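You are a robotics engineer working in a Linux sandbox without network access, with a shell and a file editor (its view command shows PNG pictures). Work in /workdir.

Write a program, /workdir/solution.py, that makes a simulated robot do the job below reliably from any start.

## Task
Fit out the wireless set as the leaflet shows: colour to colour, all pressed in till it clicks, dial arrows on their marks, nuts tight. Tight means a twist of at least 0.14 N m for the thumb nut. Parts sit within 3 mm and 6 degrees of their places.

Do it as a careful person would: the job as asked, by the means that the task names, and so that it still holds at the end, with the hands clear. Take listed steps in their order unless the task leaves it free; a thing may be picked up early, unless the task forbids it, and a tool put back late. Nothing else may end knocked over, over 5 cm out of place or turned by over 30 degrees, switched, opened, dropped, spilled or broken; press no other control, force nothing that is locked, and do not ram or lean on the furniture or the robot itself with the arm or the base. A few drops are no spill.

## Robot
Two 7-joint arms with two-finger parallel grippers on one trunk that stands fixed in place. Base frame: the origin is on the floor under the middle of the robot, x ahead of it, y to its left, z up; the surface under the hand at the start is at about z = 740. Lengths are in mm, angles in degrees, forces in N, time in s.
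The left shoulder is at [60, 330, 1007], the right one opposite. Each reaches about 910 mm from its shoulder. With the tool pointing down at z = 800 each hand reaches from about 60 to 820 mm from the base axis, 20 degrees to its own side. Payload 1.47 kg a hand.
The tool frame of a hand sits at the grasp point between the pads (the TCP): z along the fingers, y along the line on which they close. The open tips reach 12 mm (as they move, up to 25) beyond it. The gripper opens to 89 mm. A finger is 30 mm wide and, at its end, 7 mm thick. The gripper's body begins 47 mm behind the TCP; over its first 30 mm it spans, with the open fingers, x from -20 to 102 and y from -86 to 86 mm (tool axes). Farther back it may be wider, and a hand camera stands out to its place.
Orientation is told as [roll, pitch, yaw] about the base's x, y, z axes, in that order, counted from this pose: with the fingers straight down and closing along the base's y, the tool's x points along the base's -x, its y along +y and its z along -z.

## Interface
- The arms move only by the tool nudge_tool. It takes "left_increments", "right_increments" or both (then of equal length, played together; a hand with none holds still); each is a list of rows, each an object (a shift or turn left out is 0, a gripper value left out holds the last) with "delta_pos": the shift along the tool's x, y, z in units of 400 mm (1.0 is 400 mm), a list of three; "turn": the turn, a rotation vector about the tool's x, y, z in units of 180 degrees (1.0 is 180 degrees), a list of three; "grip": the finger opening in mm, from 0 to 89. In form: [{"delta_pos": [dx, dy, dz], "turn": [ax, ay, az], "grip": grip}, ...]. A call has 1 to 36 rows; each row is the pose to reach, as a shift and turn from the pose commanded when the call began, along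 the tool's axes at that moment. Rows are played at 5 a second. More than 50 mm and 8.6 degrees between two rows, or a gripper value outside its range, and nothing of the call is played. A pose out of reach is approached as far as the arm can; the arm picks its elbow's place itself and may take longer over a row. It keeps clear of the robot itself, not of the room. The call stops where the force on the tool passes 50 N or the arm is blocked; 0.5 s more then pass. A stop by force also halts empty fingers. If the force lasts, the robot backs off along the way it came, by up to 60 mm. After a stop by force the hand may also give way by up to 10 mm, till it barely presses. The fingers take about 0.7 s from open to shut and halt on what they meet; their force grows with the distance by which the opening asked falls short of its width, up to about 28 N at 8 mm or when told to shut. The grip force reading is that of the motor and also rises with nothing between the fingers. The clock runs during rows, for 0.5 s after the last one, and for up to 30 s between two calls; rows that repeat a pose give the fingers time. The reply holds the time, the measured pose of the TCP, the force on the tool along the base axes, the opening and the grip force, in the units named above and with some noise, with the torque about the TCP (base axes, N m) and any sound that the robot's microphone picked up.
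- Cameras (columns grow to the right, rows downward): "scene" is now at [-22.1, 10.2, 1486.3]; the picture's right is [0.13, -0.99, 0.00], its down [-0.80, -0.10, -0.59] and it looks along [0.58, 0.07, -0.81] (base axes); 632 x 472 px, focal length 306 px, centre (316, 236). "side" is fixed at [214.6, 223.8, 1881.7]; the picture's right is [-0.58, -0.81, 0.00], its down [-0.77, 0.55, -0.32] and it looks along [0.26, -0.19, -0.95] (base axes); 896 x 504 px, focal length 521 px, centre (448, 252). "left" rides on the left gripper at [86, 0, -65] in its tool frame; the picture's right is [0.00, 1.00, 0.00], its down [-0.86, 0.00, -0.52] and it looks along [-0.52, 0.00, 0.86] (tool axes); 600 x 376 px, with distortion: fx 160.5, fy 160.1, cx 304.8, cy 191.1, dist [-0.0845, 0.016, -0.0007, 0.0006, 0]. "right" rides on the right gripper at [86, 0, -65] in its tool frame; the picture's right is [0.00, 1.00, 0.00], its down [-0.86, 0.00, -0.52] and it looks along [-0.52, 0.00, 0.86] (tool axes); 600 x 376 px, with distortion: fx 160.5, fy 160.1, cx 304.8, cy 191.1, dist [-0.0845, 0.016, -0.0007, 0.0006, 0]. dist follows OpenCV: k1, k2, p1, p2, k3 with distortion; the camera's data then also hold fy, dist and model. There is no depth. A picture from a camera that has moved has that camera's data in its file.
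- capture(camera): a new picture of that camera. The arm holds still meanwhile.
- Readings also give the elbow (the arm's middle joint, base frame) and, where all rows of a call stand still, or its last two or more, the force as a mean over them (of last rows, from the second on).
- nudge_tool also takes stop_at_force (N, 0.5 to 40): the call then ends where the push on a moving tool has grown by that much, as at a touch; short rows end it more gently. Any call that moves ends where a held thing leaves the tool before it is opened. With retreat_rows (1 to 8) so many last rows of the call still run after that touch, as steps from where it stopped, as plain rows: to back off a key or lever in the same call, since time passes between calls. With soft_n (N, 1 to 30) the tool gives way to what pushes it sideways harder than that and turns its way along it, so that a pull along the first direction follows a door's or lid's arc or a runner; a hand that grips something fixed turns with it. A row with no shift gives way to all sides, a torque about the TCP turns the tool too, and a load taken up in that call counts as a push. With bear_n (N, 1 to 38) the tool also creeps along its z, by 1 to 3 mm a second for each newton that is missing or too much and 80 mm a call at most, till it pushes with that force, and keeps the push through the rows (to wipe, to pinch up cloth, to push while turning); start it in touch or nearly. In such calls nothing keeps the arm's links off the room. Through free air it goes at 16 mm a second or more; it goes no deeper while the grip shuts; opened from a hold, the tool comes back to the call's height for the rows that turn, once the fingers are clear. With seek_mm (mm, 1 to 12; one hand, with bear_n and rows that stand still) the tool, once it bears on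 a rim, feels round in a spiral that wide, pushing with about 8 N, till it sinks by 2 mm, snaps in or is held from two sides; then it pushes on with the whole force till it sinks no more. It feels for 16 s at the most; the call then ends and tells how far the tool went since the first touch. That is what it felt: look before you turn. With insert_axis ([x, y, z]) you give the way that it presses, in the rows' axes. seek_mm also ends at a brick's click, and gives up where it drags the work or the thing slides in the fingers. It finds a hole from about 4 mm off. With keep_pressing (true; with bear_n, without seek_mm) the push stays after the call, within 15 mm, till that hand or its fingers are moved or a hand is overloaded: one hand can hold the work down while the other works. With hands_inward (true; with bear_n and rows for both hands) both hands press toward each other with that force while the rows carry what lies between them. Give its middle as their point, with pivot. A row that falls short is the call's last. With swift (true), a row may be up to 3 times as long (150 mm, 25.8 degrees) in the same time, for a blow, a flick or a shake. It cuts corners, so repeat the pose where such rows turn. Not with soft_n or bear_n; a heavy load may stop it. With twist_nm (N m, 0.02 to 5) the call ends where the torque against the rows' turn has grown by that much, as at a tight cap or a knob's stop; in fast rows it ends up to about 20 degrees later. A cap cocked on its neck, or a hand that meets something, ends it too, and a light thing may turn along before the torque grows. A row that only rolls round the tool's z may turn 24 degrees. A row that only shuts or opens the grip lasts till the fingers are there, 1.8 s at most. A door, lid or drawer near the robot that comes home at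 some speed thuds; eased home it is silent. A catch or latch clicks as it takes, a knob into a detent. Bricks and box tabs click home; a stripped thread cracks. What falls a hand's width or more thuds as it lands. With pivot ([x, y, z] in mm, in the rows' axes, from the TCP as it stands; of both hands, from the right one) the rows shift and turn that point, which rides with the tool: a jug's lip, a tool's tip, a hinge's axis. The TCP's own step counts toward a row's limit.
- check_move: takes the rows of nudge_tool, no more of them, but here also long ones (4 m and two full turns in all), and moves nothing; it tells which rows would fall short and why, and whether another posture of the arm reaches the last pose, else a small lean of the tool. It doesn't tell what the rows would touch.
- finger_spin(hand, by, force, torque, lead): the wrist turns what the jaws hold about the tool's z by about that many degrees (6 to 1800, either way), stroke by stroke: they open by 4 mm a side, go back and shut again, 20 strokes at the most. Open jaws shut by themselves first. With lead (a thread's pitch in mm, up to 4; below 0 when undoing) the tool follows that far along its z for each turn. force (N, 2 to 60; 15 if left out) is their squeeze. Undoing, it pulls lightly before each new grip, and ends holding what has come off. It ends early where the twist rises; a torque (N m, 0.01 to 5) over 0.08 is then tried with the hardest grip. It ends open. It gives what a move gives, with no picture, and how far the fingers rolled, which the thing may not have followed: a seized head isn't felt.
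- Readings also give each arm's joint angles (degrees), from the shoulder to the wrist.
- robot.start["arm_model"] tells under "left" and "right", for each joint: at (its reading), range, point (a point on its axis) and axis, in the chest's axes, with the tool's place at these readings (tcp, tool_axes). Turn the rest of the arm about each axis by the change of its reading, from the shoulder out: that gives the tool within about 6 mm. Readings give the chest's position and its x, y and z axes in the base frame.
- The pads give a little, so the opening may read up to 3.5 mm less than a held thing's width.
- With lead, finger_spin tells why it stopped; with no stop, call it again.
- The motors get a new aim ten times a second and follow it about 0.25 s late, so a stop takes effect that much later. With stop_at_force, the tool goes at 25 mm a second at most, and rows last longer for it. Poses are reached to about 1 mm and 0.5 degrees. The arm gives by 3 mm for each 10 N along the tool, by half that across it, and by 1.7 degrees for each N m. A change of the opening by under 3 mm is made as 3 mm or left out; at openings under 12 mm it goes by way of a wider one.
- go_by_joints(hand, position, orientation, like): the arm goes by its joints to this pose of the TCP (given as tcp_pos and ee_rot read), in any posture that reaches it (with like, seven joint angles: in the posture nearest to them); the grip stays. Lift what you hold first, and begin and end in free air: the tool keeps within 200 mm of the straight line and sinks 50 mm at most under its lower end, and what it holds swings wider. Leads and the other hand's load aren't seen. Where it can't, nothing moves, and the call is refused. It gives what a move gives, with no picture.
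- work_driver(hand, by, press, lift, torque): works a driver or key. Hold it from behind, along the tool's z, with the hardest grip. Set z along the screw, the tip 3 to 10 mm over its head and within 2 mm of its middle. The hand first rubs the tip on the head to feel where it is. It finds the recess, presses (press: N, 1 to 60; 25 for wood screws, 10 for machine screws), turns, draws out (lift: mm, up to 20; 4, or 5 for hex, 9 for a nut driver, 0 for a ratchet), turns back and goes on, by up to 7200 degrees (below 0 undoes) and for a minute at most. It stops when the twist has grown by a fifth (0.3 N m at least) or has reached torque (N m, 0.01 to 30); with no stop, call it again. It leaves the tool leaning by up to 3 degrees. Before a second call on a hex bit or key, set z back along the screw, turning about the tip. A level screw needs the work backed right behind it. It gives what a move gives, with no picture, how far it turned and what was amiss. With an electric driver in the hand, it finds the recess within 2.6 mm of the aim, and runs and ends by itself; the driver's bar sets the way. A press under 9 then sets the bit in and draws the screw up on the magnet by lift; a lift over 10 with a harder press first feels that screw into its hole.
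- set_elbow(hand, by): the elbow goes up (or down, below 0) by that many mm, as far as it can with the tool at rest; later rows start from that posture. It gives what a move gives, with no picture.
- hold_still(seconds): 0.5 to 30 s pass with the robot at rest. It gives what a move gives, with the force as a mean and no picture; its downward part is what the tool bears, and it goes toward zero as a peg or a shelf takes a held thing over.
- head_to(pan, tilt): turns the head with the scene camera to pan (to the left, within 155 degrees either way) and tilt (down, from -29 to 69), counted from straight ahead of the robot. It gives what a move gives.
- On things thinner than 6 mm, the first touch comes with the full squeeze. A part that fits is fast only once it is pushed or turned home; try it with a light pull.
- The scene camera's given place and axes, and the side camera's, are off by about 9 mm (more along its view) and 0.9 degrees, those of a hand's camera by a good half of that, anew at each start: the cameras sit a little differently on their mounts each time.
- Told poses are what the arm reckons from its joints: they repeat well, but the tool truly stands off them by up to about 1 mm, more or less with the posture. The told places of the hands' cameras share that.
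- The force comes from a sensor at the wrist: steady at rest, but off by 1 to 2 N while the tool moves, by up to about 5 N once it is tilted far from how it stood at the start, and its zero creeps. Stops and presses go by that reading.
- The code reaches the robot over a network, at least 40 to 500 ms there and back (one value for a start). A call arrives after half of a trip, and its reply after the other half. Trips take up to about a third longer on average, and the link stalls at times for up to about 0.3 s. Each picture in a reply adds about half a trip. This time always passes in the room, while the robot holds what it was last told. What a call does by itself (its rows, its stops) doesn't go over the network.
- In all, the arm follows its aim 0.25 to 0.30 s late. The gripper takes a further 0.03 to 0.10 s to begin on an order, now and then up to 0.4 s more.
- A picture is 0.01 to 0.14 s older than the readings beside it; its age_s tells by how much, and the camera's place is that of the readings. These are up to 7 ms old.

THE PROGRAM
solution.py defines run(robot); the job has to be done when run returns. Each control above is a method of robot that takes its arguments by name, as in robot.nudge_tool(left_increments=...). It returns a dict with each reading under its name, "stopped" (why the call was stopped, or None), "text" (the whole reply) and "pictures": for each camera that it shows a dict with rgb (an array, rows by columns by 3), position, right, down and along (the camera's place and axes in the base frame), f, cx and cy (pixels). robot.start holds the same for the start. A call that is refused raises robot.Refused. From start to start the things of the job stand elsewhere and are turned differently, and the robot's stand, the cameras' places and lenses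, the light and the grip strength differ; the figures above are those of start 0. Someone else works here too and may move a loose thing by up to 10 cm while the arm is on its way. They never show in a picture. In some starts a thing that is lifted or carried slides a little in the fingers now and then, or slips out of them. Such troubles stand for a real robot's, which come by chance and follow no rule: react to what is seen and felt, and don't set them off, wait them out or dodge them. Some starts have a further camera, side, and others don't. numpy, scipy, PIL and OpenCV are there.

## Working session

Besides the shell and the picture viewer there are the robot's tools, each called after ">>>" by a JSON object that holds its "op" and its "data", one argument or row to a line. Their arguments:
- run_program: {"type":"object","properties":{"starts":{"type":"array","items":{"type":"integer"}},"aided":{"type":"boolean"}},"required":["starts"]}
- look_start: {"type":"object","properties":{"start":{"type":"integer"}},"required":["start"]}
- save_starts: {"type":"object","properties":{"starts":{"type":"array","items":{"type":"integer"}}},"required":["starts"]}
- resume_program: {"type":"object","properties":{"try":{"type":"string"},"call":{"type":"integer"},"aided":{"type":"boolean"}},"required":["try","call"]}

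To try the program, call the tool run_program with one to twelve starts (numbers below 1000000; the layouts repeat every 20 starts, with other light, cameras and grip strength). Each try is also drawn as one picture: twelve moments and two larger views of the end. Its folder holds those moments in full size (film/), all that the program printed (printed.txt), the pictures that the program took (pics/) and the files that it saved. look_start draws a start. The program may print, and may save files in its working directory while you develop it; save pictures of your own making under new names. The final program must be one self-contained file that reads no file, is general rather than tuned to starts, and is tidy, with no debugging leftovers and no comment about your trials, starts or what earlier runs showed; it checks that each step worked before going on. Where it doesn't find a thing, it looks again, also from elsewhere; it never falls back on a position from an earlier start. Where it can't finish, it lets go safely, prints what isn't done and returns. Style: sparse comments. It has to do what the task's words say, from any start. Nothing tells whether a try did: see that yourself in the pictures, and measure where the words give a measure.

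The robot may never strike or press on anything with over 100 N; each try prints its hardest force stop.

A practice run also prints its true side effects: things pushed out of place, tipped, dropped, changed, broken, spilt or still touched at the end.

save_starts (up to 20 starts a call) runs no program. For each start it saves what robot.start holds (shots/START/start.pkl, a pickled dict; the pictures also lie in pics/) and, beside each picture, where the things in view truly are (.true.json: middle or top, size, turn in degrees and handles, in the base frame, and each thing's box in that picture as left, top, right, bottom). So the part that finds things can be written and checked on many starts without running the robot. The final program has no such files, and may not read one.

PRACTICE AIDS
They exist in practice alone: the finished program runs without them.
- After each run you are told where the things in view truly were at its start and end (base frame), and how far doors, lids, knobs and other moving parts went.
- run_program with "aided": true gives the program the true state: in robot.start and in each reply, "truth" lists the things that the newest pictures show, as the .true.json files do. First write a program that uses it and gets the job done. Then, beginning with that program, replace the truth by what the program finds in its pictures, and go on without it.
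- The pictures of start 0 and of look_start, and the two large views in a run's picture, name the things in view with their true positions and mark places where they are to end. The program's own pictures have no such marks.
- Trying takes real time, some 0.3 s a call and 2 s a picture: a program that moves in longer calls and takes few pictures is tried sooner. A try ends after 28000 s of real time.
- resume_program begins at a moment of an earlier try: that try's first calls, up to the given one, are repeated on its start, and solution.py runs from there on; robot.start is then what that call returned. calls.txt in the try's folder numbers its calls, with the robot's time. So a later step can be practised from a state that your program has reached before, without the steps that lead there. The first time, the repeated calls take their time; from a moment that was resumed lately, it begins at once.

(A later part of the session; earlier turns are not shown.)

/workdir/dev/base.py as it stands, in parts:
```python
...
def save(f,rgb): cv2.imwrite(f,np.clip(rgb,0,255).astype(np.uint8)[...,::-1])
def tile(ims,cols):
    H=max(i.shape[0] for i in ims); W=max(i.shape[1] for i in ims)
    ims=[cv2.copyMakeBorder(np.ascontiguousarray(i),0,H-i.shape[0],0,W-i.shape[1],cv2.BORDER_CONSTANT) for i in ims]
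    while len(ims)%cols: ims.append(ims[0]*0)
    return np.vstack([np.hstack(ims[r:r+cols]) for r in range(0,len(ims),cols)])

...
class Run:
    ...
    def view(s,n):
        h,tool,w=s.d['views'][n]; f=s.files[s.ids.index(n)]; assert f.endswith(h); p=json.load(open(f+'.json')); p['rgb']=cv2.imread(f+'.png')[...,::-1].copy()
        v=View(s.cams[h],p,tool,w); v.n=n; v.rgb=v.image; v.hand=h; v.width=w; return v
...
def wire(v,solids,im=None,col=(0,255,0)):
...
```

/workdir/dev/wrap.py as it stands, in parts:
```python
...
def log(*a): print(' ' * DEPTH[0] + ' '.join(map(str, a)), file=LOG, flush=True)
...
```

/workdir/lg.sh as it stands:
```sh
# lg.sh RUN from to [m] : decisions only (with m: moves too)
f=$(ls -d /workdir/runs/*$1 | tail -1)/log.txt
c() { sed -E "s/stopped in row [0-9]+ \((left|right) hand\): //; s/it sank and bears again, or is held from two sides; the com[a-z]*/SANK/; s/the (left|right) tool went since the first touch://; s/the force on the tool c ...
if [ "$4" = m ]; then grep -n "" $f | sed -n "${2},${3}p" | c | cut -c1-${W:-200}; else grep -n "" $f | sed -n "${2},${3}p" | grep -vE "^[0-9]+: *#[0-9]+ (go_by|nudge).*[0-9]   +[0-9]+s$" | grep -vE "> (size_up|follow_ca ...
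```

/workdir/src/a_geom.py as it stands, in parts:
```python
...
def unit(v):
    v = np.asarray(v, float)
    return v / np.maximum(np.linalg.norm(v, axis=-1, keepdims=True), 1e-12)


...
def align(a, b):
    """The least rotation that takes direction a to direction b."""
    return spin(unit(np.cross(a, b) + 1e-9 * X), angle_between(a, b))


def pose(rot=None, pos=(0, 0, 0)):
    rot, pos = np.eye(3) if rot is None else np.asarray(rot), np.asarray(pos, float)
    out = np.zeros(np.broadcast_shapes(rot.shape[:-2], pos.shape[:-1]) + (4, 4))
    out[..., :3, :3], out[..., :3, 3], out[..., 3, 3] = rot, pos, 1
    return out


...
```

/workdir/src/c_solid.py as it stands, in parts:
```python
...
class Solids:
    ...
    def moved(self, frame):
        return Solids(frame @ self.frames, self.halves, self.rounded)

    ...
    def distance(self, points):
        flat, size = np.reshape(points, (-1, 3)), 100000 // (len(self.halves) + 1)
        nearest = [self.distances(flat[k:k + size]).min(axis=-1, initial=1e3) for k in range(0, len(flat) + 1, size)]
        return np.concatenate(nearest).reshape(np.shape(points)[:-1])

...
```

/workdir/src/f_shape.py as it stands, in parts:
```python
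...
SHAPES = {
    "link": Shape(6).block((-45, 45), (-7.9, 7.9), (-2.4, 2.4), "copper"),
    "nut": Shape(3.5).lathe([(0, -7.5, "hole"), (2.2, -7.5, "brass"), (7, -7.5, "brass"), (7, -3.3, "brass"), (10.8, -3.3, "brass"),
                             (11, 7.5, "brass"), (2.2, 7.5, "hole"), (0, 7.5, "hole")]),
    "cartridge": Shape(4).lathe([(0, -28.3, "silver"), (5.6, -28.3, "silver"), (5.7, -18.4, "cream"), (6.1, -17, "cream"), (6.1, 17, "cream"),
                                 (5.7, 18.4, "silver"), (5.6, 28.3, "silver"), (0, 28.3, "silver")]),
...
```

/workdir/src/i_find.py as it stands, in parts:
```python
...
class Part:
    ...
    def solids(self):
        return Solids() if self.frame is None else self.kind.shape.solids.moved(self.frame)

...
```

```bash
cd /workdir && cat > dev/vins2.py <<'EOF'
# valve insertions incl. later turns: python dev/vins2.py 016 [start]
import sys,glob,re
def vec(s): return [float(x) for x in re.findall(r'-?\d+\.?\d*',s)]
for d in sorted(glob.glob(f'/workdir/runs/{sys.argv[1]}_*{sys.argv[2] if len(sys.argv)>2 else ""}')):
    L=open(d+'/log.txt').read().split('\n'); out=None; pushing=False
    for i,l in enumerate(L):
        s=l.strip()
        if s.startswith('#'): last=s
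        if s.startswith('> key_in'):
            t=last.split('['); tz=vec(t[1])[2]; pz=vec(s.split('[')[1])[2]; hz=vec(s.split('seat ')[1].split('[')[1])[2]
            base=tz-(pz-hz); out=f"{d[-3:]}@{i+1} {s.split('<')[1][:3]} rot{vec(t[2])}:"; n=0
        elif out and s.startswith('> push'): pushing=True; zs=[]; n+=1
        elif out and s.startswith('#') and pushing: zs.append((vec(s.split('[')[1])[2]-base,vec(s.split('[')[3])[2],'snap' in s))
        elif out and s.startswith('#') and 'stop_at_force' in s and not n: out+=f" {vec(s.split('[')[1])[2]-base:.1f}"
        elif out and s.startswith('< push'): pushing=False; out+=f" P{zs[-1][0]:.1f}({max(z[1] for z in zs):.0f}){'*' if any(z[2] for z in zs) else ''}"
        elif out and s.startswith(('< key_in','! key_in')): out+=' '+s.split()[2][:1]+'|'
        if out and (s.startswith(('< insert','! insert','> show_hold'))):
            if n>1 or '*' not in out: print(out[:200])
            out=None
EOF
python dev/vins2.py 016; python dev/vins2.py 015
```

```text
707@1687 blu rot[0.0, 0.0, -117.0]: 15.5 P15.3(20) P14.4(29) P11.2(33) P10.8(26) P10.9(19) P10.7(20) P11.1(22) F|
707@1768 blu rot[-0.0, 0.0, -117.0]: 16.2 15.6 16.5 16.4 15.9 16.2 15.5 F|
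707@1802 blu rot[0.0, 0.0, -117.0]: 16.0 15.9 16.2 16.3 16.1 15.8 15.3 P15.2(20) P15.2(27) P10.6(35) P10.4(28) P10.2(20) P10.1(21) P9.9(19) F|
710@1898 ora rot[-0.0, 30.0, 161.0]: 7.6 P4.7(23) P4.4(20) P1.8(22) T| P-5.6(25)*
712@1247 sil rot[0.0, -15.0, 118.0]: 15.3 P14.8(22) P13.3(30) P11.9(28) P11.0(28) P10.5(22) P10.9(22) P9.7(21) F|
712@1331 sil rot[0.0, -26.0, 118.0]: 11.8 P-0.3(22) P0.2(25) P1.2(22) P1.0(22) P0.4(21) P0.2(23) P0.1(23) F|
712@1425 sil rot[0.0, -23.0, 118.0]: 8.6 P3.3(24) P3.0(21) P4.5(22) P4.4(24) P3.4(21) P2.8(23) P2.0(21) T| P-18.7(34)
712@1600 sil rot[-0.0, 15.0, 165.0]: 10.0 P1.2(21) P-2.2(14)* T|
714@2226 sil rot[0.0, -15.0, 22.0]: 13.8 P12.9(21) P12.2(24) P11.3(20) P1.5(23) T| P-25.6(31)
714@2369 sil rot[-0.0, -15.0, -60.0]: 9.1 P3.1(24) P2.4(21) P4.4(22) P3.3(21) P2.8(21) P2.8(21) P2.3(20) F|
714@2465 sil rot[0.0, -14.0, -60.0]: 14.5 P14.4(22) P14.3(23) P13.5(24) P13.1(23) P13.1(24) P12.9(23) P13.0(24) F|
714@2557 sil rot[-0.0, -13.0, -60.0]: 13.2 P13.4(22) P13.6(21) P13.2(23) P12.8(23) P13.1(21) P12.9(22) P13.0(23) F|
714@2703 sil rot[0.0, -15.0, 24.0]: 10.9 P5.1(22) P-1.0(16)* T|
719@1462 sil rot[0.0, 15.0, -172.0]: 15.0 P14.7(21) P14.5(24) P13.9(28) P12.1(29) P10.0(30) P9.9(23) P9.9(20) F|
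719@1543 sil rot[0.0, 15.0, -173.0]: 10.1 P9.7(21) P9.7(20) P9.5(20) P9.3(20) P9.2(22) P8.8(20) P9.2(21) F|
719@1624 sil rot[0.0, 3.0, -173.0]: 10.4 P10.1(23) P9.5(22) P9.5(23) P9.4(21) P9.5(22) P9.4(20) P10.1(20) F|
719@1770 sil rot[0.0, 15.0, 107.0]: 15.3 P15.2(21) P13.9(26) P12.9(28) P12.1(27) P11.9(27) P12.5(26) P13.3(23) F|
719@1864 sil rot[-0.0, 27.0, 108.0]: 15.2 P15.1(21) P14.8(26) P13.8(31) P12.7(31) P12.5(32) P11.3(32) P11.2(32) F|
719@1944 sil rot[0.0, 41.0, 108.0]: 12.7 P12.5(22) P12.8(21) P13.0(25) P12.5(25) P12.4(24) P12.3(26) P12.4(24) F|
719@2111 sil rot[-0.0, -15.0, -65.0]: 10.2 P5.0(21) P-1.7(15)* T|
719@2237 ora rot[0.0, 15.0, 159.0]: 8.2 P5.5(22) P-3.5(15)* T|
604@1252 blu rot[0.0, 30.0, -134.0]: 15.0 P14.1(22) P12.5(26) P11.4(26) P11.1(24) P10.5(21) P10.3(21) P11.0(20) F|
604@1335 blu rot[-0.0, 31.0, -134.0]: 16.7 17.2 16.7 16.1 16.6 16.6 17.0 F|
604@1383 blu rot[0.0, 30.0, -134.0]: 14.5 P14.3(23) P14.1(23) P13.9(24) P14.0(24) P13.5(23) P14.1(25) P13.3(23) F|
604@1512 blu rot[0.0, 30.0, -132.0]: 10.5 P7.9(23) P7.6(22) P7.3(22) P7.4(23) P7.5(21) P6.9(23) P7.1(21) F|
604@1596 blu rot[0.0, 30.0, -132.0]: 10.1 P6.6(23) P6.5(22) P6.0(22) P5.6(22) P5.0(21) P4.4(22) P3.4(24) T| P3.0(21)
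605@1423 sil rot[0.0, -0.0, -56.0]: 14.1 P13.4(21) P12.9(22) P12.6(22) P12.4(23) P11.7(21) P12.1(22) P11.4(20) F|
605@1676 blu rot[0.0, 15.0, 158.0]: 11.0 P4.4(21) P-0.9(16)* T|
606@1321 blu rot[0.0, -15.0, 138.0]: 10.7 P7.8(23) P7.6(21) P7.4(21) P7.3(24) P7.0(20) P6.5(27) P4.2(20) T| P-21.3(34)
606@1541 blu rot[-0.0, -0.0, -122.0]: 15.6 14.6 P5.9(23) P5.9(23) P4.9(22) P3.5(23) T| P-27.5(38)
609@1633 blu rot[0.0, 15.0, 124.0]: -0.7 F|
609@1658 blu rot[0.0, 15.0, 124.0]: 0.2 F|
609@1681 blu rot[-0.0, 15.0, 124.0]: -0.9 F|
609@1774 blu rot[0.0, 15.0, -123.0]: 25.8 26.9 25.5 23.6 24.5 24.9 26.5 F|
609@1817 blu rot[0.0, 15.0, -123.0]: 25.6 26.8 25.7 24.5 24.3 25.0 25.8 F|
609@1860 blu rot[-0.0, 15.0, -123.0]: 26.1 26.7 25.8 23.7 24.6 24.8 26.3 F|
609@2018 blu rot[-0.0, 15.0, 104.0]: -0.7 F|
609@2043 blu rot[0.0, 15.0, 104.0]: -0.8 F|
609@2068 blu rot[-0.0, 15.0, 104.0]: -0.7 F|
609@2148 blu rot[-0.0, 15.0, -162.0]: 11.3 P-0.2(20) P-1.1(21) P-0.9(21) P-1.1(22) P-0.9(22) P-1.1(22) P-1.3(23) F|
609@2312 blu rot[0.0, 15.0, 179.0]: -0.8 F|
609@2336 blu rot[0.0, 15.0, 180.0]: -1.0 F|
609@2360 blu rot[0.0, 15.0, 179.0]: -0.9 F|
609@2485 blu rot[0.0, 15.0, 151.0]: -1.1 F|
609@2509 blu rot[0.0, 15.0, 151.0]: -1.0 F|
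609@2533 blu rot[-0.0, 15.0, 150.0]: -1.0 F|
609@2625 blu rot[0.0, 15.0, 148.0]: -1.1 F|
609@2651 blu rot[0.0, 15.0, 148.0]: -1.3 F|
609@2677 blu rot[0.0, 15.0, 148.0]: -1.3 F|
609@2757 blu rot[0.0, 15.0, 125.0]: -0.9 F|
609@2778 blu rot[-0.0, 15.0, 125.0]: -1.2 F|
609@2801 blu rot[0.0, 15.0, 125.0]: -1.2 F|
609@2989 sil rot[0.0, 15.0, -134.0]: -0.5 F|
609@3010 sil rot[0.0, 15.0, -134.0]: -0.4 F|
609@3031 sil rot[0.0, 15.0, -138.0]: 17.3 17.3 17.5 17.4 17.3 -0.3 F|
609@3202 sil rot[-0.0, 15.0, -170.0]: -0.7 F|
609@3225 sil rot[0.0, 15.0, -168.0]: -0.5 F|
609@3248 sil rot[0.0, 15.0, -168.0]: -0.5 F|
609@3380 sil rot[0.0, 15.0, 155.0]: 4.5 P4.3(24) P4.5(23) P4.3(22) P4.5(24) P4.3(22) P4.2(21) P4.3(23) F|
609@3470 sil rot[0.0, 15.0, 155.0]: 0.4 F|
```

```bash
cd /workdir && cat lm.sh; grep -n "slipped out" runs/01[456]_*/log.txt | grep '~' | cut -c1-120; C=190 bash lm.sh 016_start714 255 330 "s/xx//" | head -80
```

```text
W=230 bash /workdir/lg.sh $1 $2 $3 m | grep -v "go_by\|STRAYED\|REFUSED\|> \(size_up\|fit_hold\|best_spin\|route\|let_go\|study\|find\|sweep\|review\|close_on\|inspect\|recover\|height_in\|press_home\|in_the_way\|put_aside\)\|< \(let_go\|study_hold\|find\|sweep\|recover\|review\|close_on\)" | sed "${4:-s/| T-off[^>]*>/>/g}; s/stopped in row [0-9]* ([a-z]* hand)://; s/row [0-9]* ([a-z]*)://; s/it sank and bears again, or is held from two sides/SANK/; s/\[stops so far[^]]*\]//; s/nudge //" | cut -c1-${C:-175}
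runs/014_start500/log.txt:1301:  ~ the red coil slipped out
runs/014_start502/log.txt:936:  ~ the red coil slipped out
runs/014_start503/log.txt:1211: ~ the silver valve slipped out
runs/014_start503/log.txt:2685:   ~ the silver valve slipped out
runs/014_start510/log.txt:1005:  ~ the cream coil slipped out
runs/014_start514/log.txt:444: ~ the dial slipped out
runs/014_start515/log.txt:184:  ~ the nut slipped out
runs/014_start515/log.txt:2364: ~ the blue valve slipped out
runs/014_start517/log.txt:348: ~ the knob slipped out
runs/014_start519/log.txt:1129:  ~ the cream coil slipped out
runs/015_start601/log.txt:252:  ~ the nut slipped out
runs/015_start605/log.txt:1086: ~ the green coil slipped out
runs/015_start606/log.txt:1860:  ~ the silver valve slipped out
runs/015_start618/log.txt:637:   ~ the red plug slipped out
runs/015_start618/log.txt:1038:  ~ the silver valve slipped out
runs/016_start702/log.txt:696:   ~ the yellow plug slipped out
runs/016_start707/log.txt:1060: ~ the blue plug slipped out
runs/016_start707/log.txt:1184:   ~ the blue plug slipped out
runs/016_start707/log.txt:2189: ~ the orange valve slipped out
runs/016_start714/log.txt:190: ~ the nut slipped out
255:  < show_hold  left <nut [537.4 56 965.7] z[0 0 100] x-42 s=0.59 | T-off [1.6 0 0.3] yaw=6.0 tilt=0>
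257:  #222 l t=337 [648.7 84.8 887.6] [0 0 165] g 22.1
260:   < fit_hold [[658.6 82.1 865.3] z[-1 1 100] x-26 0.77 0.75]
262:  #224 l t=338 [648.6 84.8 887.6] [0 0 165] g 22.1
263:  > feel_in left <nut [656.3 82.6 863.2] z[0 0 100] x-26 s=0.59 | T-off [1.7 0.4 0.8] yaw=22.0 tilt=1> seat nut [656 82.8 839.2] z[0 0 100] x-26 1
264:   #225 l t=339 [648.6 84.4 882.4] [0 0 165] F [-1.8 0.8 4.9] g 22.1
265:   #226 l t=340 [648.7 84.3 882.4] [-0 0 165] F [-2.2 0.4 8.8] g 22.1
266:   #227 l t=357 [648.5 83.7 881.7] [-0 0 165] F [-4.4 0.9 9.6] g 22.1 {bear_n: 10, seek_mm: 4}  [ [-0.3, -0.9, -0.7]]
267:  < feel_in False left <nut [656.3 81.6 857.3] z[0 0 100] x-26 s=0.59 | T-off [0.7 0.4 1.7] yaw=22.0 tilt=0>
268:  #228 l t=358 [648.6 83.8 881.8] [-0 -0 165] F [-0.1 -1.1 2.1] g 22.1
269:  #229 l t=359 [648 84.8 886.8] [-0 -0 165] g 22.1
270:  > show_hold left <nut [655.7 82.8 862.4] z[0 0 100] x-25 s=0.59 | T-off [1.3 0.2 1.6] yaw=22.0 tilt=1>
275:   < fit_hold [[538.2 53.9 967.3] z[-1 0 100] x-55 0.67 0.65]
276:  < show_hold  left <nut [537.3 54.3 965.6] z[0 -1 100] x-55 s=0.59 | T-off [0.7 -0.3 1.4] yaw=-8.0 tilt=1>
278:  #236 l t=368 [649.6 85.8 887.7] [0 0 150] g 22.1
281:   < fit_hold [[658.2 81 865.7] z[-1 1 100] x-41 0.77 0.76]
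283:  #238 l t=369 [649.5 85.9 887.5] [0 0 150] g 22.1
284:  > feel_in left <nut [656.5 81.9 863.1] z[0 0 100] x-41 s=0.59 | T-off [0.5 0.1 1.9] yaw=7.0 tilt=0> seat nut [656.1 82.8 839.2] z[0 0 100] x-41 2
285:   #239 l t=370 [649.3 86.9 881.7] [0 0 150] F [-2.7 0.7 4.8] g 22.1
286:   #240 l t=371 [650.1 86.5 881.7] [0 0 150] F [-4.4 2 8.6] g 22.1
287:   #241 l t=388 [650.3 93 880.7] [0 0 150] F [-4.7 -0.1 8.3] g 22.1 {bear_n: 10, seek_mm: 5}  [ [0.3, 6.5, -1.0]]
288:  < feel_in False left <nut [657.3 88.9 856.4] z[0 0 100] x-41 s=0.59 | T-off [0.7 0.1 2.6] yaw=6.0 tilt=0>
289:  #242 l t=389 [651 95.4 881.3] [-0 -0 150] g 22.1
290:  #243 l t=390 [650.4 92.9 887.7] [0 0 150] g 22.1
291:  ~ the nut did not go in
292: ! insert TROUBLE the nut did not go in
293:! advance TROUBLE the nut did not go in
295: #244 l t=392 [650 92.7 913 ] [0 0 150] g 22.1
296: > show_hold left <nut [656.9 88.5 888.6] z[0 1 100] x-41 s=0.59 | T-off [1.1 -0.5 2.4] yaw=7.0 tilt=0>
302:  < fit_hold [[535.8 51.9 969.2] z[0 1 100] x-71 0.61 0.46]
303: < show_hold  left <nut [535.8 51.9 969.2] z[0 1 100] x-71 s=0.59 | T-off [0.2 0.1 -0.2] yaw=-24.0 tilt=0>
304: > lay_down left <nut [535.8 51.9 969.2] z[0 1 100] x-71 s=0.59 | T-off [0.2 0.1 -0.2] yaw=-24.0 tilt=0> arr(288, 4, 4)
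306:  #253 l t=404 [592.3 115.4 864.9] [0 -0 116] g 21.8
309:   < fit_hold [[595.6 109 841.5] z[0 0 100] x-75 0.80 0.78]
311:  #255 l t=405 [593.2 115.6 864.6] [0 -0 116] g 21.8
312:  #256 l t=406 [592.7 115.3 853.1] [0 -0 116] g 21.8 {saf: 4}  
313:  #257 l t=408 [592.7 115.2 847.4] [0 -0 116] g 21.8 {saf: 3}  FORCE asked; t 
315:   #258 l t=409 [592.7 115.2 847.3] [0 -0 116] F [-0.6 -0.1 0 ] g 35.7
316:   #259 l t=411 [593.1 114.9 857.9] [0 -0 116] g 35.7
317:   #260 l t=412 [592.8 114.6 896.9] [-0 -0 115] g 35.7
319: < lay_down  left
321:> track_case
322: #261 l t=413 [593 114.4 897.1] [-0 -0 115] g 88.4
326:< track_case 
327:> advance <nut [596.5 107.5 825.5] z[0 0 100] x-75 s=0.59 | T-off [0.5 0.5 -0.5] yaw=-19.0 tilt=0> seat nut
```

```bash
cd /workdir && C=200 bash lm.sh 016_start714 160 215 "s/xx//"; echo ......; C=200 bash lm.sh 016_start714 395 430 "s/xx//"
```

```text
160:  > show_hold left <nut [655.3 83.1 862.8] z[-2 1 100] x-152 s=0.75 | T-off [0.7 -0.1 -7.8] yaw=-59.0 tilt=0>
163:   < fit_hold [[531.8 59.9 962.3] z[-2 2 100] x178 0.82 0.27]
164:  < show_hold  left <nut [531.2 59.6 970.4] z[-2 2 100] x178 s=0.75 | T-off [0.8 -0.6 -7.4] yaw=-89.0 tilt=0>
166:  #158 l t=231 [655.4 82.5 883 ] [-0 0 90] g 22.1
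169:   < fit_hold [[655.7 80.7 857.8] z[0 -1 100] x-153 0.78 0.32]
170:   > show_hold left <nut [655.5 82.5 863.6] z[0 0 100] x-153 s=0.75 | T-off [0.5 -0.5 -7.6] yaw=-59.0 tilt=1>
173:    < fit_hold [[531.3 54.3 968.9] z[-1 2 100] x-153 0.78 0.29]
174:   < show_hold  left <nut [531.3 60.2 971.4] z[-1 0 100] x-153 s=0.75 | T-off [-0.3 -0.2 -8.4] yaw=-65.0 tilt=1>
177:  #163 l t=235 [655.5 82.1 882.6] [-0 0 90] g 21.8
178:  #164 l t=236 [657.1 82.6 882.3] [0 0 90] g 21.8
179:  > feel_in left <nut [657.1 82.6 862.9] z[0 0 100] x-152 s=0.75 | T-off [-0.1 -0.6 -7.9] yaw=-65.0 tilt=1> seat nut [656.9 82.6 839.2] z[0 0 100] x-152 1
180:   #165 l t=237 [656.9 82.5 876.9] [0 0 90] F [-3.4 1.2 4.7] g 21.8
181:   #166 l t=238 [656.9 82.5 876.8] [-0 0 90] F [-4.7 2.1 8.7] g 21.8
182:   #167 l t=240 [655.4 83.1 870.7] [-1 0 90] F [-0.5 0.4 1 ] g 21.1 {bear_n: 10, seek_mm: 4}  SANK [ [-1.4, 0.4, -6.2]]
183:  < feel_in False left <nut [655.7 83 851.3] z[-2 0 100] x-152 s=0.75 | T-off [0.3 -1 -7.3] yaw=-67.0 tilt=0>
184:  #168 l t=241 [655.4 83.1 871.1] [-0 0 90] F [9 -3.5 -15.6] g 21.1
185:  #169 l t=243 [655.4 83.9 893.7] [-1 0 90] g 0.0  the held thing left the tool 
186:  ~ the left hand was stopped: the held thing left the tool; the commanded
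187: ! insert TROUBLE the left hand was stopped: the held thing left the tool; the commanded pose is now the measured one
188:! advance TROUBLE the left hand was stopped: the held thing left the tool; the commanded pose is now the measured one
190: ~ the nut slipped out
191: > seek_near <nut None s=0.75 > [655.9 83.8 874.3]
192:  #170 l t=244 [655.5 83.8 893.9] [-1 0 90] g 88.7
199: < seek_near  <nut [659.2 171.8 829 ] z[-55 84 0] x-147 s=0.38 | T-off [-3.2 -89.8 15 ] yaw=-72.0 tilt=0>
201:> track_case
205:< track_case 
206:> advance <nut [445.2 583.5 750.3] z[-70 15 69] x178 s=0.67 | T-off [-0.2 0.5 -0.3] yaw=-146.0 tilt=46> seat nut
214:  < size_up True <nut [446 583.3 750.2] z[-70 16 69] x152 s=0.59 | T-off [-1 0.7 -0.2] yaw=-146.0 tilt=46>
......
395:  > feel_in left <nut [656.4 81.9 863.5] z[0 0 100] x-3 s=0.59 | T-off [0.6 -0.9 1.5] yaw=52.0 tilt=0> seat nut [656.5 82.6 839.2] z[0 0 100] x-3 2
396:   #311 l t=503 [656.5 82.3 877.2] [0 0 90] F [-1.5 0.8 3.3] g 22.1
397:   #312 l t=504 [657.2 82.1 877 ] [-0 0 90] F [-1.5 0.2 7.3] g 22.1
398:   #313 l t=521 [654.1 76.3 876.7] [-1 0 90] F [3.7 -0.4 5.9] g 22.1 {bear_n: 10, seek_mm: 5}  [ [-3.1, -5.6, -0.2]]
399:  < feel_in False left <nut [654.4 76.2 857.3] z[-2 0 100] x-3 s=0.59 | T-off [0.6 -0.2 1.7] yaw=51.0 tilt=0>
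400:  #314 l t=522 [651.4 77 877.4] [-0 0 90] F [0.6 -0.2 1.9] g 22.1
401:  #315 l t=523 [653.6 76.3 881.4] [-1 0 90] g 22.1
402:  ~ the nut did not go in
403: ! insert TROUBLE the nut did not go in
404:! advance TROUBLE the nut did not go in
406: #316 l t=525 [653.5 76.2 905.7] [-1 0 90] g 22.1
407: > show_hold left <nut [653.8 76.1 886.3] z[-2 0 100] x-3 s=0.59 | T-off [0.2 -0.1 1.7] yaw=51.0 tilt=1>
410:  < fit_hold [[532.2 60.9 971.2] z[-10 -14 98] x-33 0.82 0.67]
411: < show_hold  left <nut [531.3 59.5 970.3] z[-1 1 100] x-33 s=0.59 | T-off [0.7 -0.5 1.7] yaw=21.0 tilt=1>
412: > lay_down left <nut [531.3 59.5 970.3] z[-1 1 100] x-33 s=0.59 | T-off [0.7 -0.5 1.7] yaw=21.0 tilt=1> arr(288, 4, 4)
414:  #320 l t=529 [596 107.6 862.6] [0 0 78] F [-0.4 -0.1 0 ] g 22.1
417:   < fit_hold [[596.5 109.4 844.1] z[-3 -15 99] x-15 0.77 0.66]
419:  #322 l t=530 [596.3 107.7 863 ] [-0 0 78] g 22.1
420:  #323 l t=531 [596.7 107.4 850.8] [-0 0 78] g 22.1 {saf: 4}  
421:  #324 l t=534 [596.6 107.4 844.2] [0 0 78] g 22.1 {saf: 3}  the force on the tool passed its limit at 50 N (the rea
423:   #325 l t=535 [597.4 107.6 843.5] [0 0 78] g 35.7
424:   #326 l t=536 [597.6 107.4 854.3] [-0 0 78] g 35.7
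425:   #327 l t=537 [597.9 107.9 893.4] [-0 0 78] g 35.7
427: < lay_down  left
429:> track_case
430: #328 l t=538 [598 107.7 893.9] [0 0 78] g 88.7
```

```bash
cd /workdir && sed -n 421p runs/016_start714/log.txt | cut -c1-400; python dev/sm.py 016 703 | cut -c1-400; grep -n "dial" runs/016_start703/log.txt | grep -v "^.*#" | cut -c1-200 | grep -v "> \(size_up\|route\|best_spin\|in_the\|snatch\|close_on\|study\|pick_up\|fit_hold\)" | head -50; cat dev/base.py | head -90
```

```text
  #324 nudge l t=534 [596.6 107.4 844.2] [ 0.  0. 78.] F [-0.4 -0.4  0.5] g 22.1 {'stop_at_force': 3} row 10 (left): the force on the tool passed its limit at 50 N (the rea ['stops so far: 1, the hardest at 50 N'] 4s
703 dial:h,rest,miss@624,miss@678,miss@732,rv,cant@833,cant@861,cant@889,rv; redP:h,again@1103; redC:again@1384,again@1407; silverV:rest; blueV:rest; silverV:rest; orangeV:rest {'~ out of reach': 1, 'STRAYED': 8, 'REFUSED': 9} END 06:31:43 cpu 145 rss 597 t 2303.8
248:  < size_up True <dial [ 625.7 -163.2  767.3] z[  0   0 100] x-62 s=0.63 | T-off [ 0.3 -0.8 -0.3] yaw=-62.0 tilt=0> cpu 0.2
395:> advance <dial [ 625.7 -163.2  767.3] z[  0   0 100] x-62 s=0.63 | T-off [ 0.3 -0.8 -0.3] yaw=-62.0 tilt=0> seat dial
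396: > inspect <dial [ 625.7 -163.2  767.3] z[  0   0 100] x-62 s=0.63 | T-off [ 0.3 -0.8 -0.3] yaw=-62.0 tilt=0>
404:  < size_up True <dial [ 625.9 -163.9  767.3] z[  0   0 100] x-62 s=0.55 | T-off [ 0.1 -0.1 -0.3] yaw=-62.0 tilt=0> cpu 0.2
405: < inspect [v316 v319 v321] <dial [ 625.9 -163.9  767.3] z[  0   0 100] x-62 s=0.55 | T-off [ 0.1 -0.1 -0.3] yaw=-62.0 tilt=0> cpu 0.5
406: > find_key <dial [ 625.9 -163.9  767.3] z[  0   0 100] x-62 s=0.55 | T-off [ 0.1 -0.1 -0.3] yaw=-62.0 tilt=0> [v316 v319 v321]
409: < find_key True <dial [ 625.9 -163.9  767.3] z[  0   0 100] x-61 s=0.55 | T-off [ 0.1 -0.1 -0.3] yaw=-62.0 tilt=0> cpu 1.8
418: < close_on  <dial [ 625.9 -163.9  767.3] z[  0   0 100] x-61 s=0.55 | T-off [ 1.1 -0.1  0.7] yaw=-61.0 tilt=0> cpu 0.1
421: > insert right <dial [ 626.1 -164.2  822.5] z[  0   0 100] x-61 s=0.55 | T-off [ 0.9  0.2 -1.5] yaw=-62.0 tilt=0> seat dial arr(1, 4, 4)
432:  > feel_in right <dial [568.8 137.4 857. ] z[  0   0 100] x-87 s=0.55 | T-off [ 0.2 -0.4 -1. ] yaw=-88.0 tilt=0> seat dial [569.1 137.3 832. ] z[  0   0 100] x-87 0
435:  < feel_in True right <dial [569.1 136.7 834.6] z[ -1  -1 100] x-87 s=0.55 | T-off [ 0.9  0.3 -1.6] yaw=-88.0 tilt=0> cpu 0.0
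442: < insert True right <dial [568.9 137.3 833. ] z[ -1  -1 100] x-87 s=0.55 | T-off [ 0.1 -0.3 -1. ] yaw=-88.0 tilt=0> cpu 0.3
443: > let_go right <dial [568.9 137.3 833. ] z[ -1  -1 100] x-87 s=0.55 | T-off [ 0.1 -0.3 -1. ] yaw=-88.0 tilt=0>
448:< advance  <dial [568.9 136.7 832. ] z[  0   0 100] x-87 s=0.55 | T-off [0.1 0.3 0. ] yaw=-88.0 tilt=0> cpu 3.7
449:> set_arrow <dial [568.9 136.7 832. ] z[  0   0 100] x-87 s=0.55 | T-off [0.1 0.3 0. ] yaw=-88.0 tilt=0> seat dial
455:< set_arrow True <dial [568.9 136.7 832. ] z[  0   0 100] x-88 s=0.55 | T-off [0.1 0.3 0. ] yaw=-88.0 tilt=0> cpu 1.5
456:> advance <dial [ 806.5 -163.7  773.6] z[94 -4 32] x0 s=0.46 | T-off [-126.5 -111.3  -14.6] yaw=-104.0 tilt=16> seat dial
457: > inspect <dial [ 806.5 -163.7  773.6] z[94 -4 32] x0 s=0.46 | T-off [-126.5 -111.3  -14.6] yaw=-104.0 tilt=16>
464:  < size_up False <dial [ 806.5 -163.7  773.6] z[94 -4 32] x0 s=0.34 | T-off [-126.5 -111.3  -14.6] yaw=-104.0 tilt=16> cpu 0.0
469:  < size_up True <dial [ 809.3 -162.3  771.2] z[83 15 53] x2 s=0.46 | T-off [-129.3 -112.7  -12.2] yaw=-104.0 tilt=16> cpu 0.2
474: < inspect [v350 v353 v356 v358 v361] <dial [ 809.3 -162.3  771.2] z[83 15 53] x2 s=0.46 | T-off [-129.3 -112.7  -12.2] yaw=-104.0 tilt=16> cpu 2.1
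475: > find_key <dial [ 809.3 -162.3  771.2] z[83 15 53] x2 s=0.46 | T-off [-129.3 -112.7  -12.2] yaw=-104.0 tilt=16> [v350 v353 v356 v358 v361]
508:  < size_up False <dial [ 809.3 -162.3  771.2] z[83 15 53] x2 s=0.30 | T-off [-129.3 -112.7  -12.2] yaw=-104.0 tilt=16> cpu 0.2
509:  > find [<dial [ 809.3 -162.3  771.2] z[83 15 53] x2 s=0.30 | T-off [-129.3 -112.7  -12.2] yaw=-104.0 tilt=16>] [v375 v377 v380] [ 730.3 -150.4  805.5]
510:  < find  [<dial [ 818.4 -173.   756.7] z[-55 -25 -80] x18 s=0.47 | T-off [-138.4 -102.     2.3] yaw=-104.0 tilt=16>] cpu 0.8
573:< advance  <dial [ 818.4 -173.   756.7] z[-55 -25 -80] x18 s=0.47 | T-off [-138.4 -102.     2.3] yaw=-104.0 tilt=16> cpu 7.5
574:> advance <dial [ 818.4 -173.   756.7] z[-55 -25 -80] x18 s=0.47 | T-off [-138.4 -102.     2.3] yaw=-104.0 tilt=16> seat dial
575: > inspect <dial [ 818.4 -173.   756.7] z[-55 -25 -80] x18 s=0.47 | T-off [-138.4 -102.     2.3] yaw=-104.0 tilt=16>
587:  < size_up True <dial [ 825.9 -179.5  774.6] z[77 -5 64] x0 s=0.49 | T-off [-145.9  -95.5  -15.6] yaw=-104.0 tilt=16> cpu 0.2
588: < inspect [v426 v431 v434] <dial [ 825.9 -179.5  774.6] z[77 -5 64] x0 s=0.49 | T-off [-145.9  -95.5  -15.6] yaw=-104.0 tilt=16> cpu 0.8
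589: > find_key <dial [ 825.9 -179.5  774.6] z[77 -5 64] x0 s=0.49 | T-off [-145.9  -95.5  -15.6] yaw=-104.0 tilt=16> [v426 v431 v434]
622:  ~ the dial was not caught
623: ! close_on TROUBLE the dial was not caught
624:! advance TROUBLE the dial was not caught
634:> advance <dial [ 825.9 -179.5  774.6] z[77 -5 64] x0 s=0.49 | T-off [-145.9  -95.5  -15.6] yaw=-104.0 tilt=16> seat dial
635: > inspect <dial [ 825.9 -179.5  774.6] z[77 -5 64] x0 s=0.49 | T-off [-145.9  -95.5  -15.6] yaw=-104.0 tilt=16>
643:  < size_up True <dial [ 833.6 -181.8  774.9] z[83 42 37] x33 s=0.47 | T-off [-153.6  -93.2  -15.9] yaw=-104.0 tilt=16> cpu 0.2
644: < inspect [v466 v468 v471] <dial [ 833.6 -181.8  774.9] z[83 42 37] x33 s=0.47 | T-off [-153.6  -93.2  -15.9] yaw=-104.0 tilt=16> cpu 0.5
645: > find_key <dial [ 833.6 -181.8  774.9] z[83 42 37] x33 s=0.47 | T-off [-153.6  -93.2  -15.9] yaw=-104.0 tilt=16> [v466 v468 v471]
676:  ~ the dial was not caught
677: ! close_on TROUBLE the dial was not caught
678:! advance TROUBLE the dial was not caught
688:> advance <dial [ 833.6 -181.8  774.9] z[83 42 37] x33 s=0.47 | T-off [-153.6  -93.2  -15.9] yaw=-104.0 tilt=16> seat dial
689: > inspect <dial [ 833.6 -181.8  774.9] z[83 42 37] x33 s=0.47 | T-off [-153.6  -93.2  -15.9] yaw=-104.0 tilt=16>
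697:  < size_up True <dial [ 848.6 -185.2  771.8] z[ 80 -12  59] x-1 s=0.52 | T-off [-168.6  -89.8  -12.8] yaw=-104.0 tilt=16> cpu 0.2
698: < inspect [v501 v503 v506] <dial [ 848.6 -185.2  771.8] z[ 80 -12  59] x-1 s=0.52 | T-off [-168.6  -89.8  -12.8] yaw=-104.0 tilt=16> cpu 0.4
699: > find_key <dial [ 848.6 -185.2  771.8] z[ 80 -12  59] x-1 s=0.52 | T-off [-168.6  -89.8  -12.8] yaw=-104.0 tilt=16> [v501 v503 v506]
730:  ~ the dial was not caught
731: ! close_on TROUBLE the dial was not caught
732:! advance TROUBLE the dial was not caught
import pickle,glob,time,sys,json,os
for _f in sorted(glob.glob('/workdir/src/*.py')):
    exec(compile(open(_f).read(),_f,'exec'))
np.set_printoptions(precision=2,suppress=True,linewidth=170)
def new_mounts(): return {c:Camera() for c in ('left','right')}
def load(f,cams):
    p=pickle.load(open(f,'rb')); c=p['cam']; l=p['last']
    if c not in HANDS: return None
    v=View(cams[c],p,pose(from_angles(l[c+'_ee_rot']),l[c+'_tcp_pos']),l[c+'_grip_width']); v.file=f; v.raw=p; v.rgb=p['rgb']; v.hand=c; v.width=l[c+'_grip_width']
    return v
def ortho(v,F,x0,x1,y0,y1,z,s):
    xs,ys=np.meshgrid(np.arange(x0,x1,1/s),np.arange(y1,y0,-1/s))
    P=carry(F,np.stack([xs,ys,xs*0+z],-1).reshape(-1,3)).reshape(xs.shape+(3,))
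    return v.sample(v.project(P))
def save(f,rgb): cv2.imwrite(f,np.clip(rgb,0,255).astype(np.uint8)[...,::-1])
def tile(ims,cols):
    H=max(i.shape[0] for i in ims); W=max(i.shape[1] for i in ims)
    ims=[cv2.copyMakeBorder(np.ascontiguousarray(i),0,H-i.shape[0],0,W-i.shape[1],cv2.BORDER_CONSTANT) for i in ims]
    while len(ims)%cols: ims.append(ims[0]*0)
    return np.vstack([np.hstack(ims[r:r+cols]) for r in range(0,len(ims),cols)])

def dataset(n,kinds=('low',)):
    M,F=pickle.load(open(f'/workdir/ds/cal{n}.pkl','rb'))
    V=[load(f,M) for f in sorted(glob.glob(f'/workdir/ds/{n}/shot_*.pkl')) if any(k in f for k in kinds)]
    V=[v for v in V if v]
    T=pickle.load(open(f'/workdir/ds/truth{n}.pkl','rb'))
    return V,F,T

def draw(v,shape,frame,R=None,size=160,g=.7,label=''):
    c=frame[:3,3]; R=R or np.abs(shape.skin[:,:3]).max()*1.35+4; s=size/2/R
    d=unit(c-v.eye); r=unit(np.cross(d,Z)); u=np.cross(r,d)
    xs,ys=np.meshgrid((np.arange(size)-size/2)/s,(size/2-np.arange(size))/s)
    im=cv2.remap(v.rgb,v.project(c+xs[...,None]*r+ys[...,None]*u).astype(np.float32),None,cv2.INTER_CUBIC); im=(255*(im/255.)**g).astype(np.uint8)
    P=sightlines(shape,frame[None],v,Solids())[1]-v.eye; P=P/(P@d)[:,None]*np.linalg.norm(c-v.eye)
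    for x,y in zip(P@r,P@u): cv2.circle(im,(int((size/2+x*s)*16),int((size/2-y*s)*16)),10,(0,255,0),-1,cv2.LINE_AA,4)
    if label: cv2.putText(im,label,(2,11),0,.38,(255,0,255),1)
    return im
def kind_of(name):
    for k in SHAPES:
        if k in name: return k
def nearest_views(V,c,cover,n=6):
    W=[v for v in V if v.shows(c[None]+8*Z,cover)[0]]
    return sorted(W,key=lambda v:np.linalg.norm(v.eye-c))[:n]

class Run:
    def __init__(s,name):
        s.dir=sorted(glob.glob(f'/workdir/runs/*{name}'))[-1]; d=s.d=pickle.load(open(s.dir+'/events.pkl','rb')); s.events=d['events']
        s.cams={h:Camera(*d['cams'][h]) for h in HANDS}; r=d['room']; s.room=Room(r['case'],r['trays']); s.start=d['start']
        s.room.__dict__.update({k:(Solids(*v) if k in('extras','back','holders','stands') else v) for k,v in r.items()}); s.room.stands=s.room.stands if 'stands' in r else s.room.back
        s.ids=sorted(d['views']); s.files=sorted((f[:-4] for f in glob.glob(s.dir+'/pics/*.png') if '/000_' not in f),key=lambda f:int(f.split('/')[-1].split('_')[0]))
    def view(s,n):
        h,tool,w=s.d['views'][n]; f=s.files[s.ids.index(n)]; assert f.endswith(h); p=json.load(open(f+'.json')); p['rgb']=cv2.imread(f+'.png')[...,::-1].copy()
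        v=View(s.cams[h],p,tool,w); v.n=n; v.rgb=v.image; v.hand=h; v.width=w; return v
    def views(s,a,b): return [s.view(n) for n in s.ids if a<n<=b]
    def named(s,name): return [e for e in s.events if e['name']==name]
    def parts(s,e): return [Part(KINDS[k],f,sc,True if st else None) for _,k,f,sc,st in e['parts']]
def zoom(v,c,R,size=330,g=.7,label=''):
    s=size/2/R; d=unit(c-v.eye); r=unit(np.cross(d,Z)); u=np.cross(r,d)
    xs,ys=np.meshgrid((np.arange(size)-size/2)/s,(size/2-np.arange(size))/s)
    im=cv2.remap(v.rgb,v.project(c+xs[...,None]*r+ys[...,None]*u).astype(np.float32),None,cv2.INTER_CUBIC); im=(255*(im/255.)**g).astype(np.uint8)
    if label: cv2.putText(im,label,(2,11),0,.38,(255,0,255),1)
    return im
def arms_of(r):
    class R: start=r.start
    st=dict(r.start,clicks=0); return [Arm(R,h,st) for h in HANDS]
def put(arm,q,w):
    st=arm.state; t=arm.kin.forward(np.array(q,float))[0]; st[arm.hand+'_joint angles']=q; st[arm.hand+'_ee_rot']=to_angles(t[:3,:3]); st[arm.hand+'_tcp_pos']=t[:3,3]; st[arm.hand+'_grip_width']=w
def wire(v,solids,im=None,col=(0,255,0)):
    im=v.image.copy() if im is None else im
    for f,h,rd in zip(solids.frames,solids.halves,solids.rounded):
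        if rd: L=[np.c_[circle(40)[:,:2]*h[0],np.full(40,s*h[2])] for s in (-1,1)]
        else:
            c=np.array(list(itertools.product((-1,1),repeat=3)))*h; L=[np.linspace(c[i],c[j],150) for i in range(8) for j in range(i) if bin(i^j).count('1')==1]
        P=carry(f,np.concatenate(L)); P=P[unit(P-v.eye)@v.frame[:3,2]>.3]
        for x,y in v.project(P):
            if 0<=x<600 and 0<=y<376: im[int(y),int(x)]=col
    return im
```

```bash
cd /workdir && cat > dev/t96.py <<'EOF'
exec(open('/workdir/dev/base.py').read())
r=Run('016_start703'); room=r.room
print('near',room.near,'far',room.far,'left',room.left,'right',room.right)
for f,h in zip(room.back.frames,room.back.halves): print('back x0',(f[:3,3]-f[:3,:3]@h*(1,1,1))[0].round(), 'y',(f[1,3]-h[1]).round(),(f[1,3]+h[1]).round())
for p in ((806,-163,773),(826,-180,775),(849,-185,772)): print(room.back.distance(np.array(p,float)),room.stands.distance(np.array(p,float)))
ims=[]
for n in (426,431,434,501):
    v=r.view(n); im=wire(v,room.back); im=wire(v,SHAPES['dial'].solids.moved(pose(align(Z,unit(np.array([.77,-.05,.64]))),[826,-180,775])),im,(255,0,0)); ims.append((255*(im/255)**.7).astype(np.uint8))
save('/tmp/a.png',tile(ims,2))
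EOF
python dev/t96.py
```

```text
near 400.96930926929394 far 775.2030394018769 left 777.4219321285667 right -326.5780678714333
back x0 924.0 y -317.0 -241.0
back x0 906.0 y -251.0 -238.0
back x0 882.0 y -248.0 -172.0
back x0 822.0 y -182.0 -160.0
back x0 810.0 y -170.0 -151.0
back x0 798.0 y -161.0 -22.0
back x0 804.0 y -32.0 113.0
back x0 810.0 y 103.0 185.0
back x0 816.0 y 175.0 188.0
back x0 876.0 y 178.0 212.0
back x0 882.0 y 202.0 215.0
back x0 888.0 y 205.0 218.0
back x0 894.0 y 208.0 224.0
back x0 906.0 y 214.0 227.0
back x0 918.0 y 217.0 230.0
back x0 924.0 y 220.0 269.0
back x0 918.0 y 259.0 272.0
back x0 912.0 y 262.0 275.0
back x0 792.0 y 265.0 698.0
back x0 924.0 y 688.0 767.0
2.4219284 2.4219284
1.5244141 1.5244141
3.421936 3.421936
```

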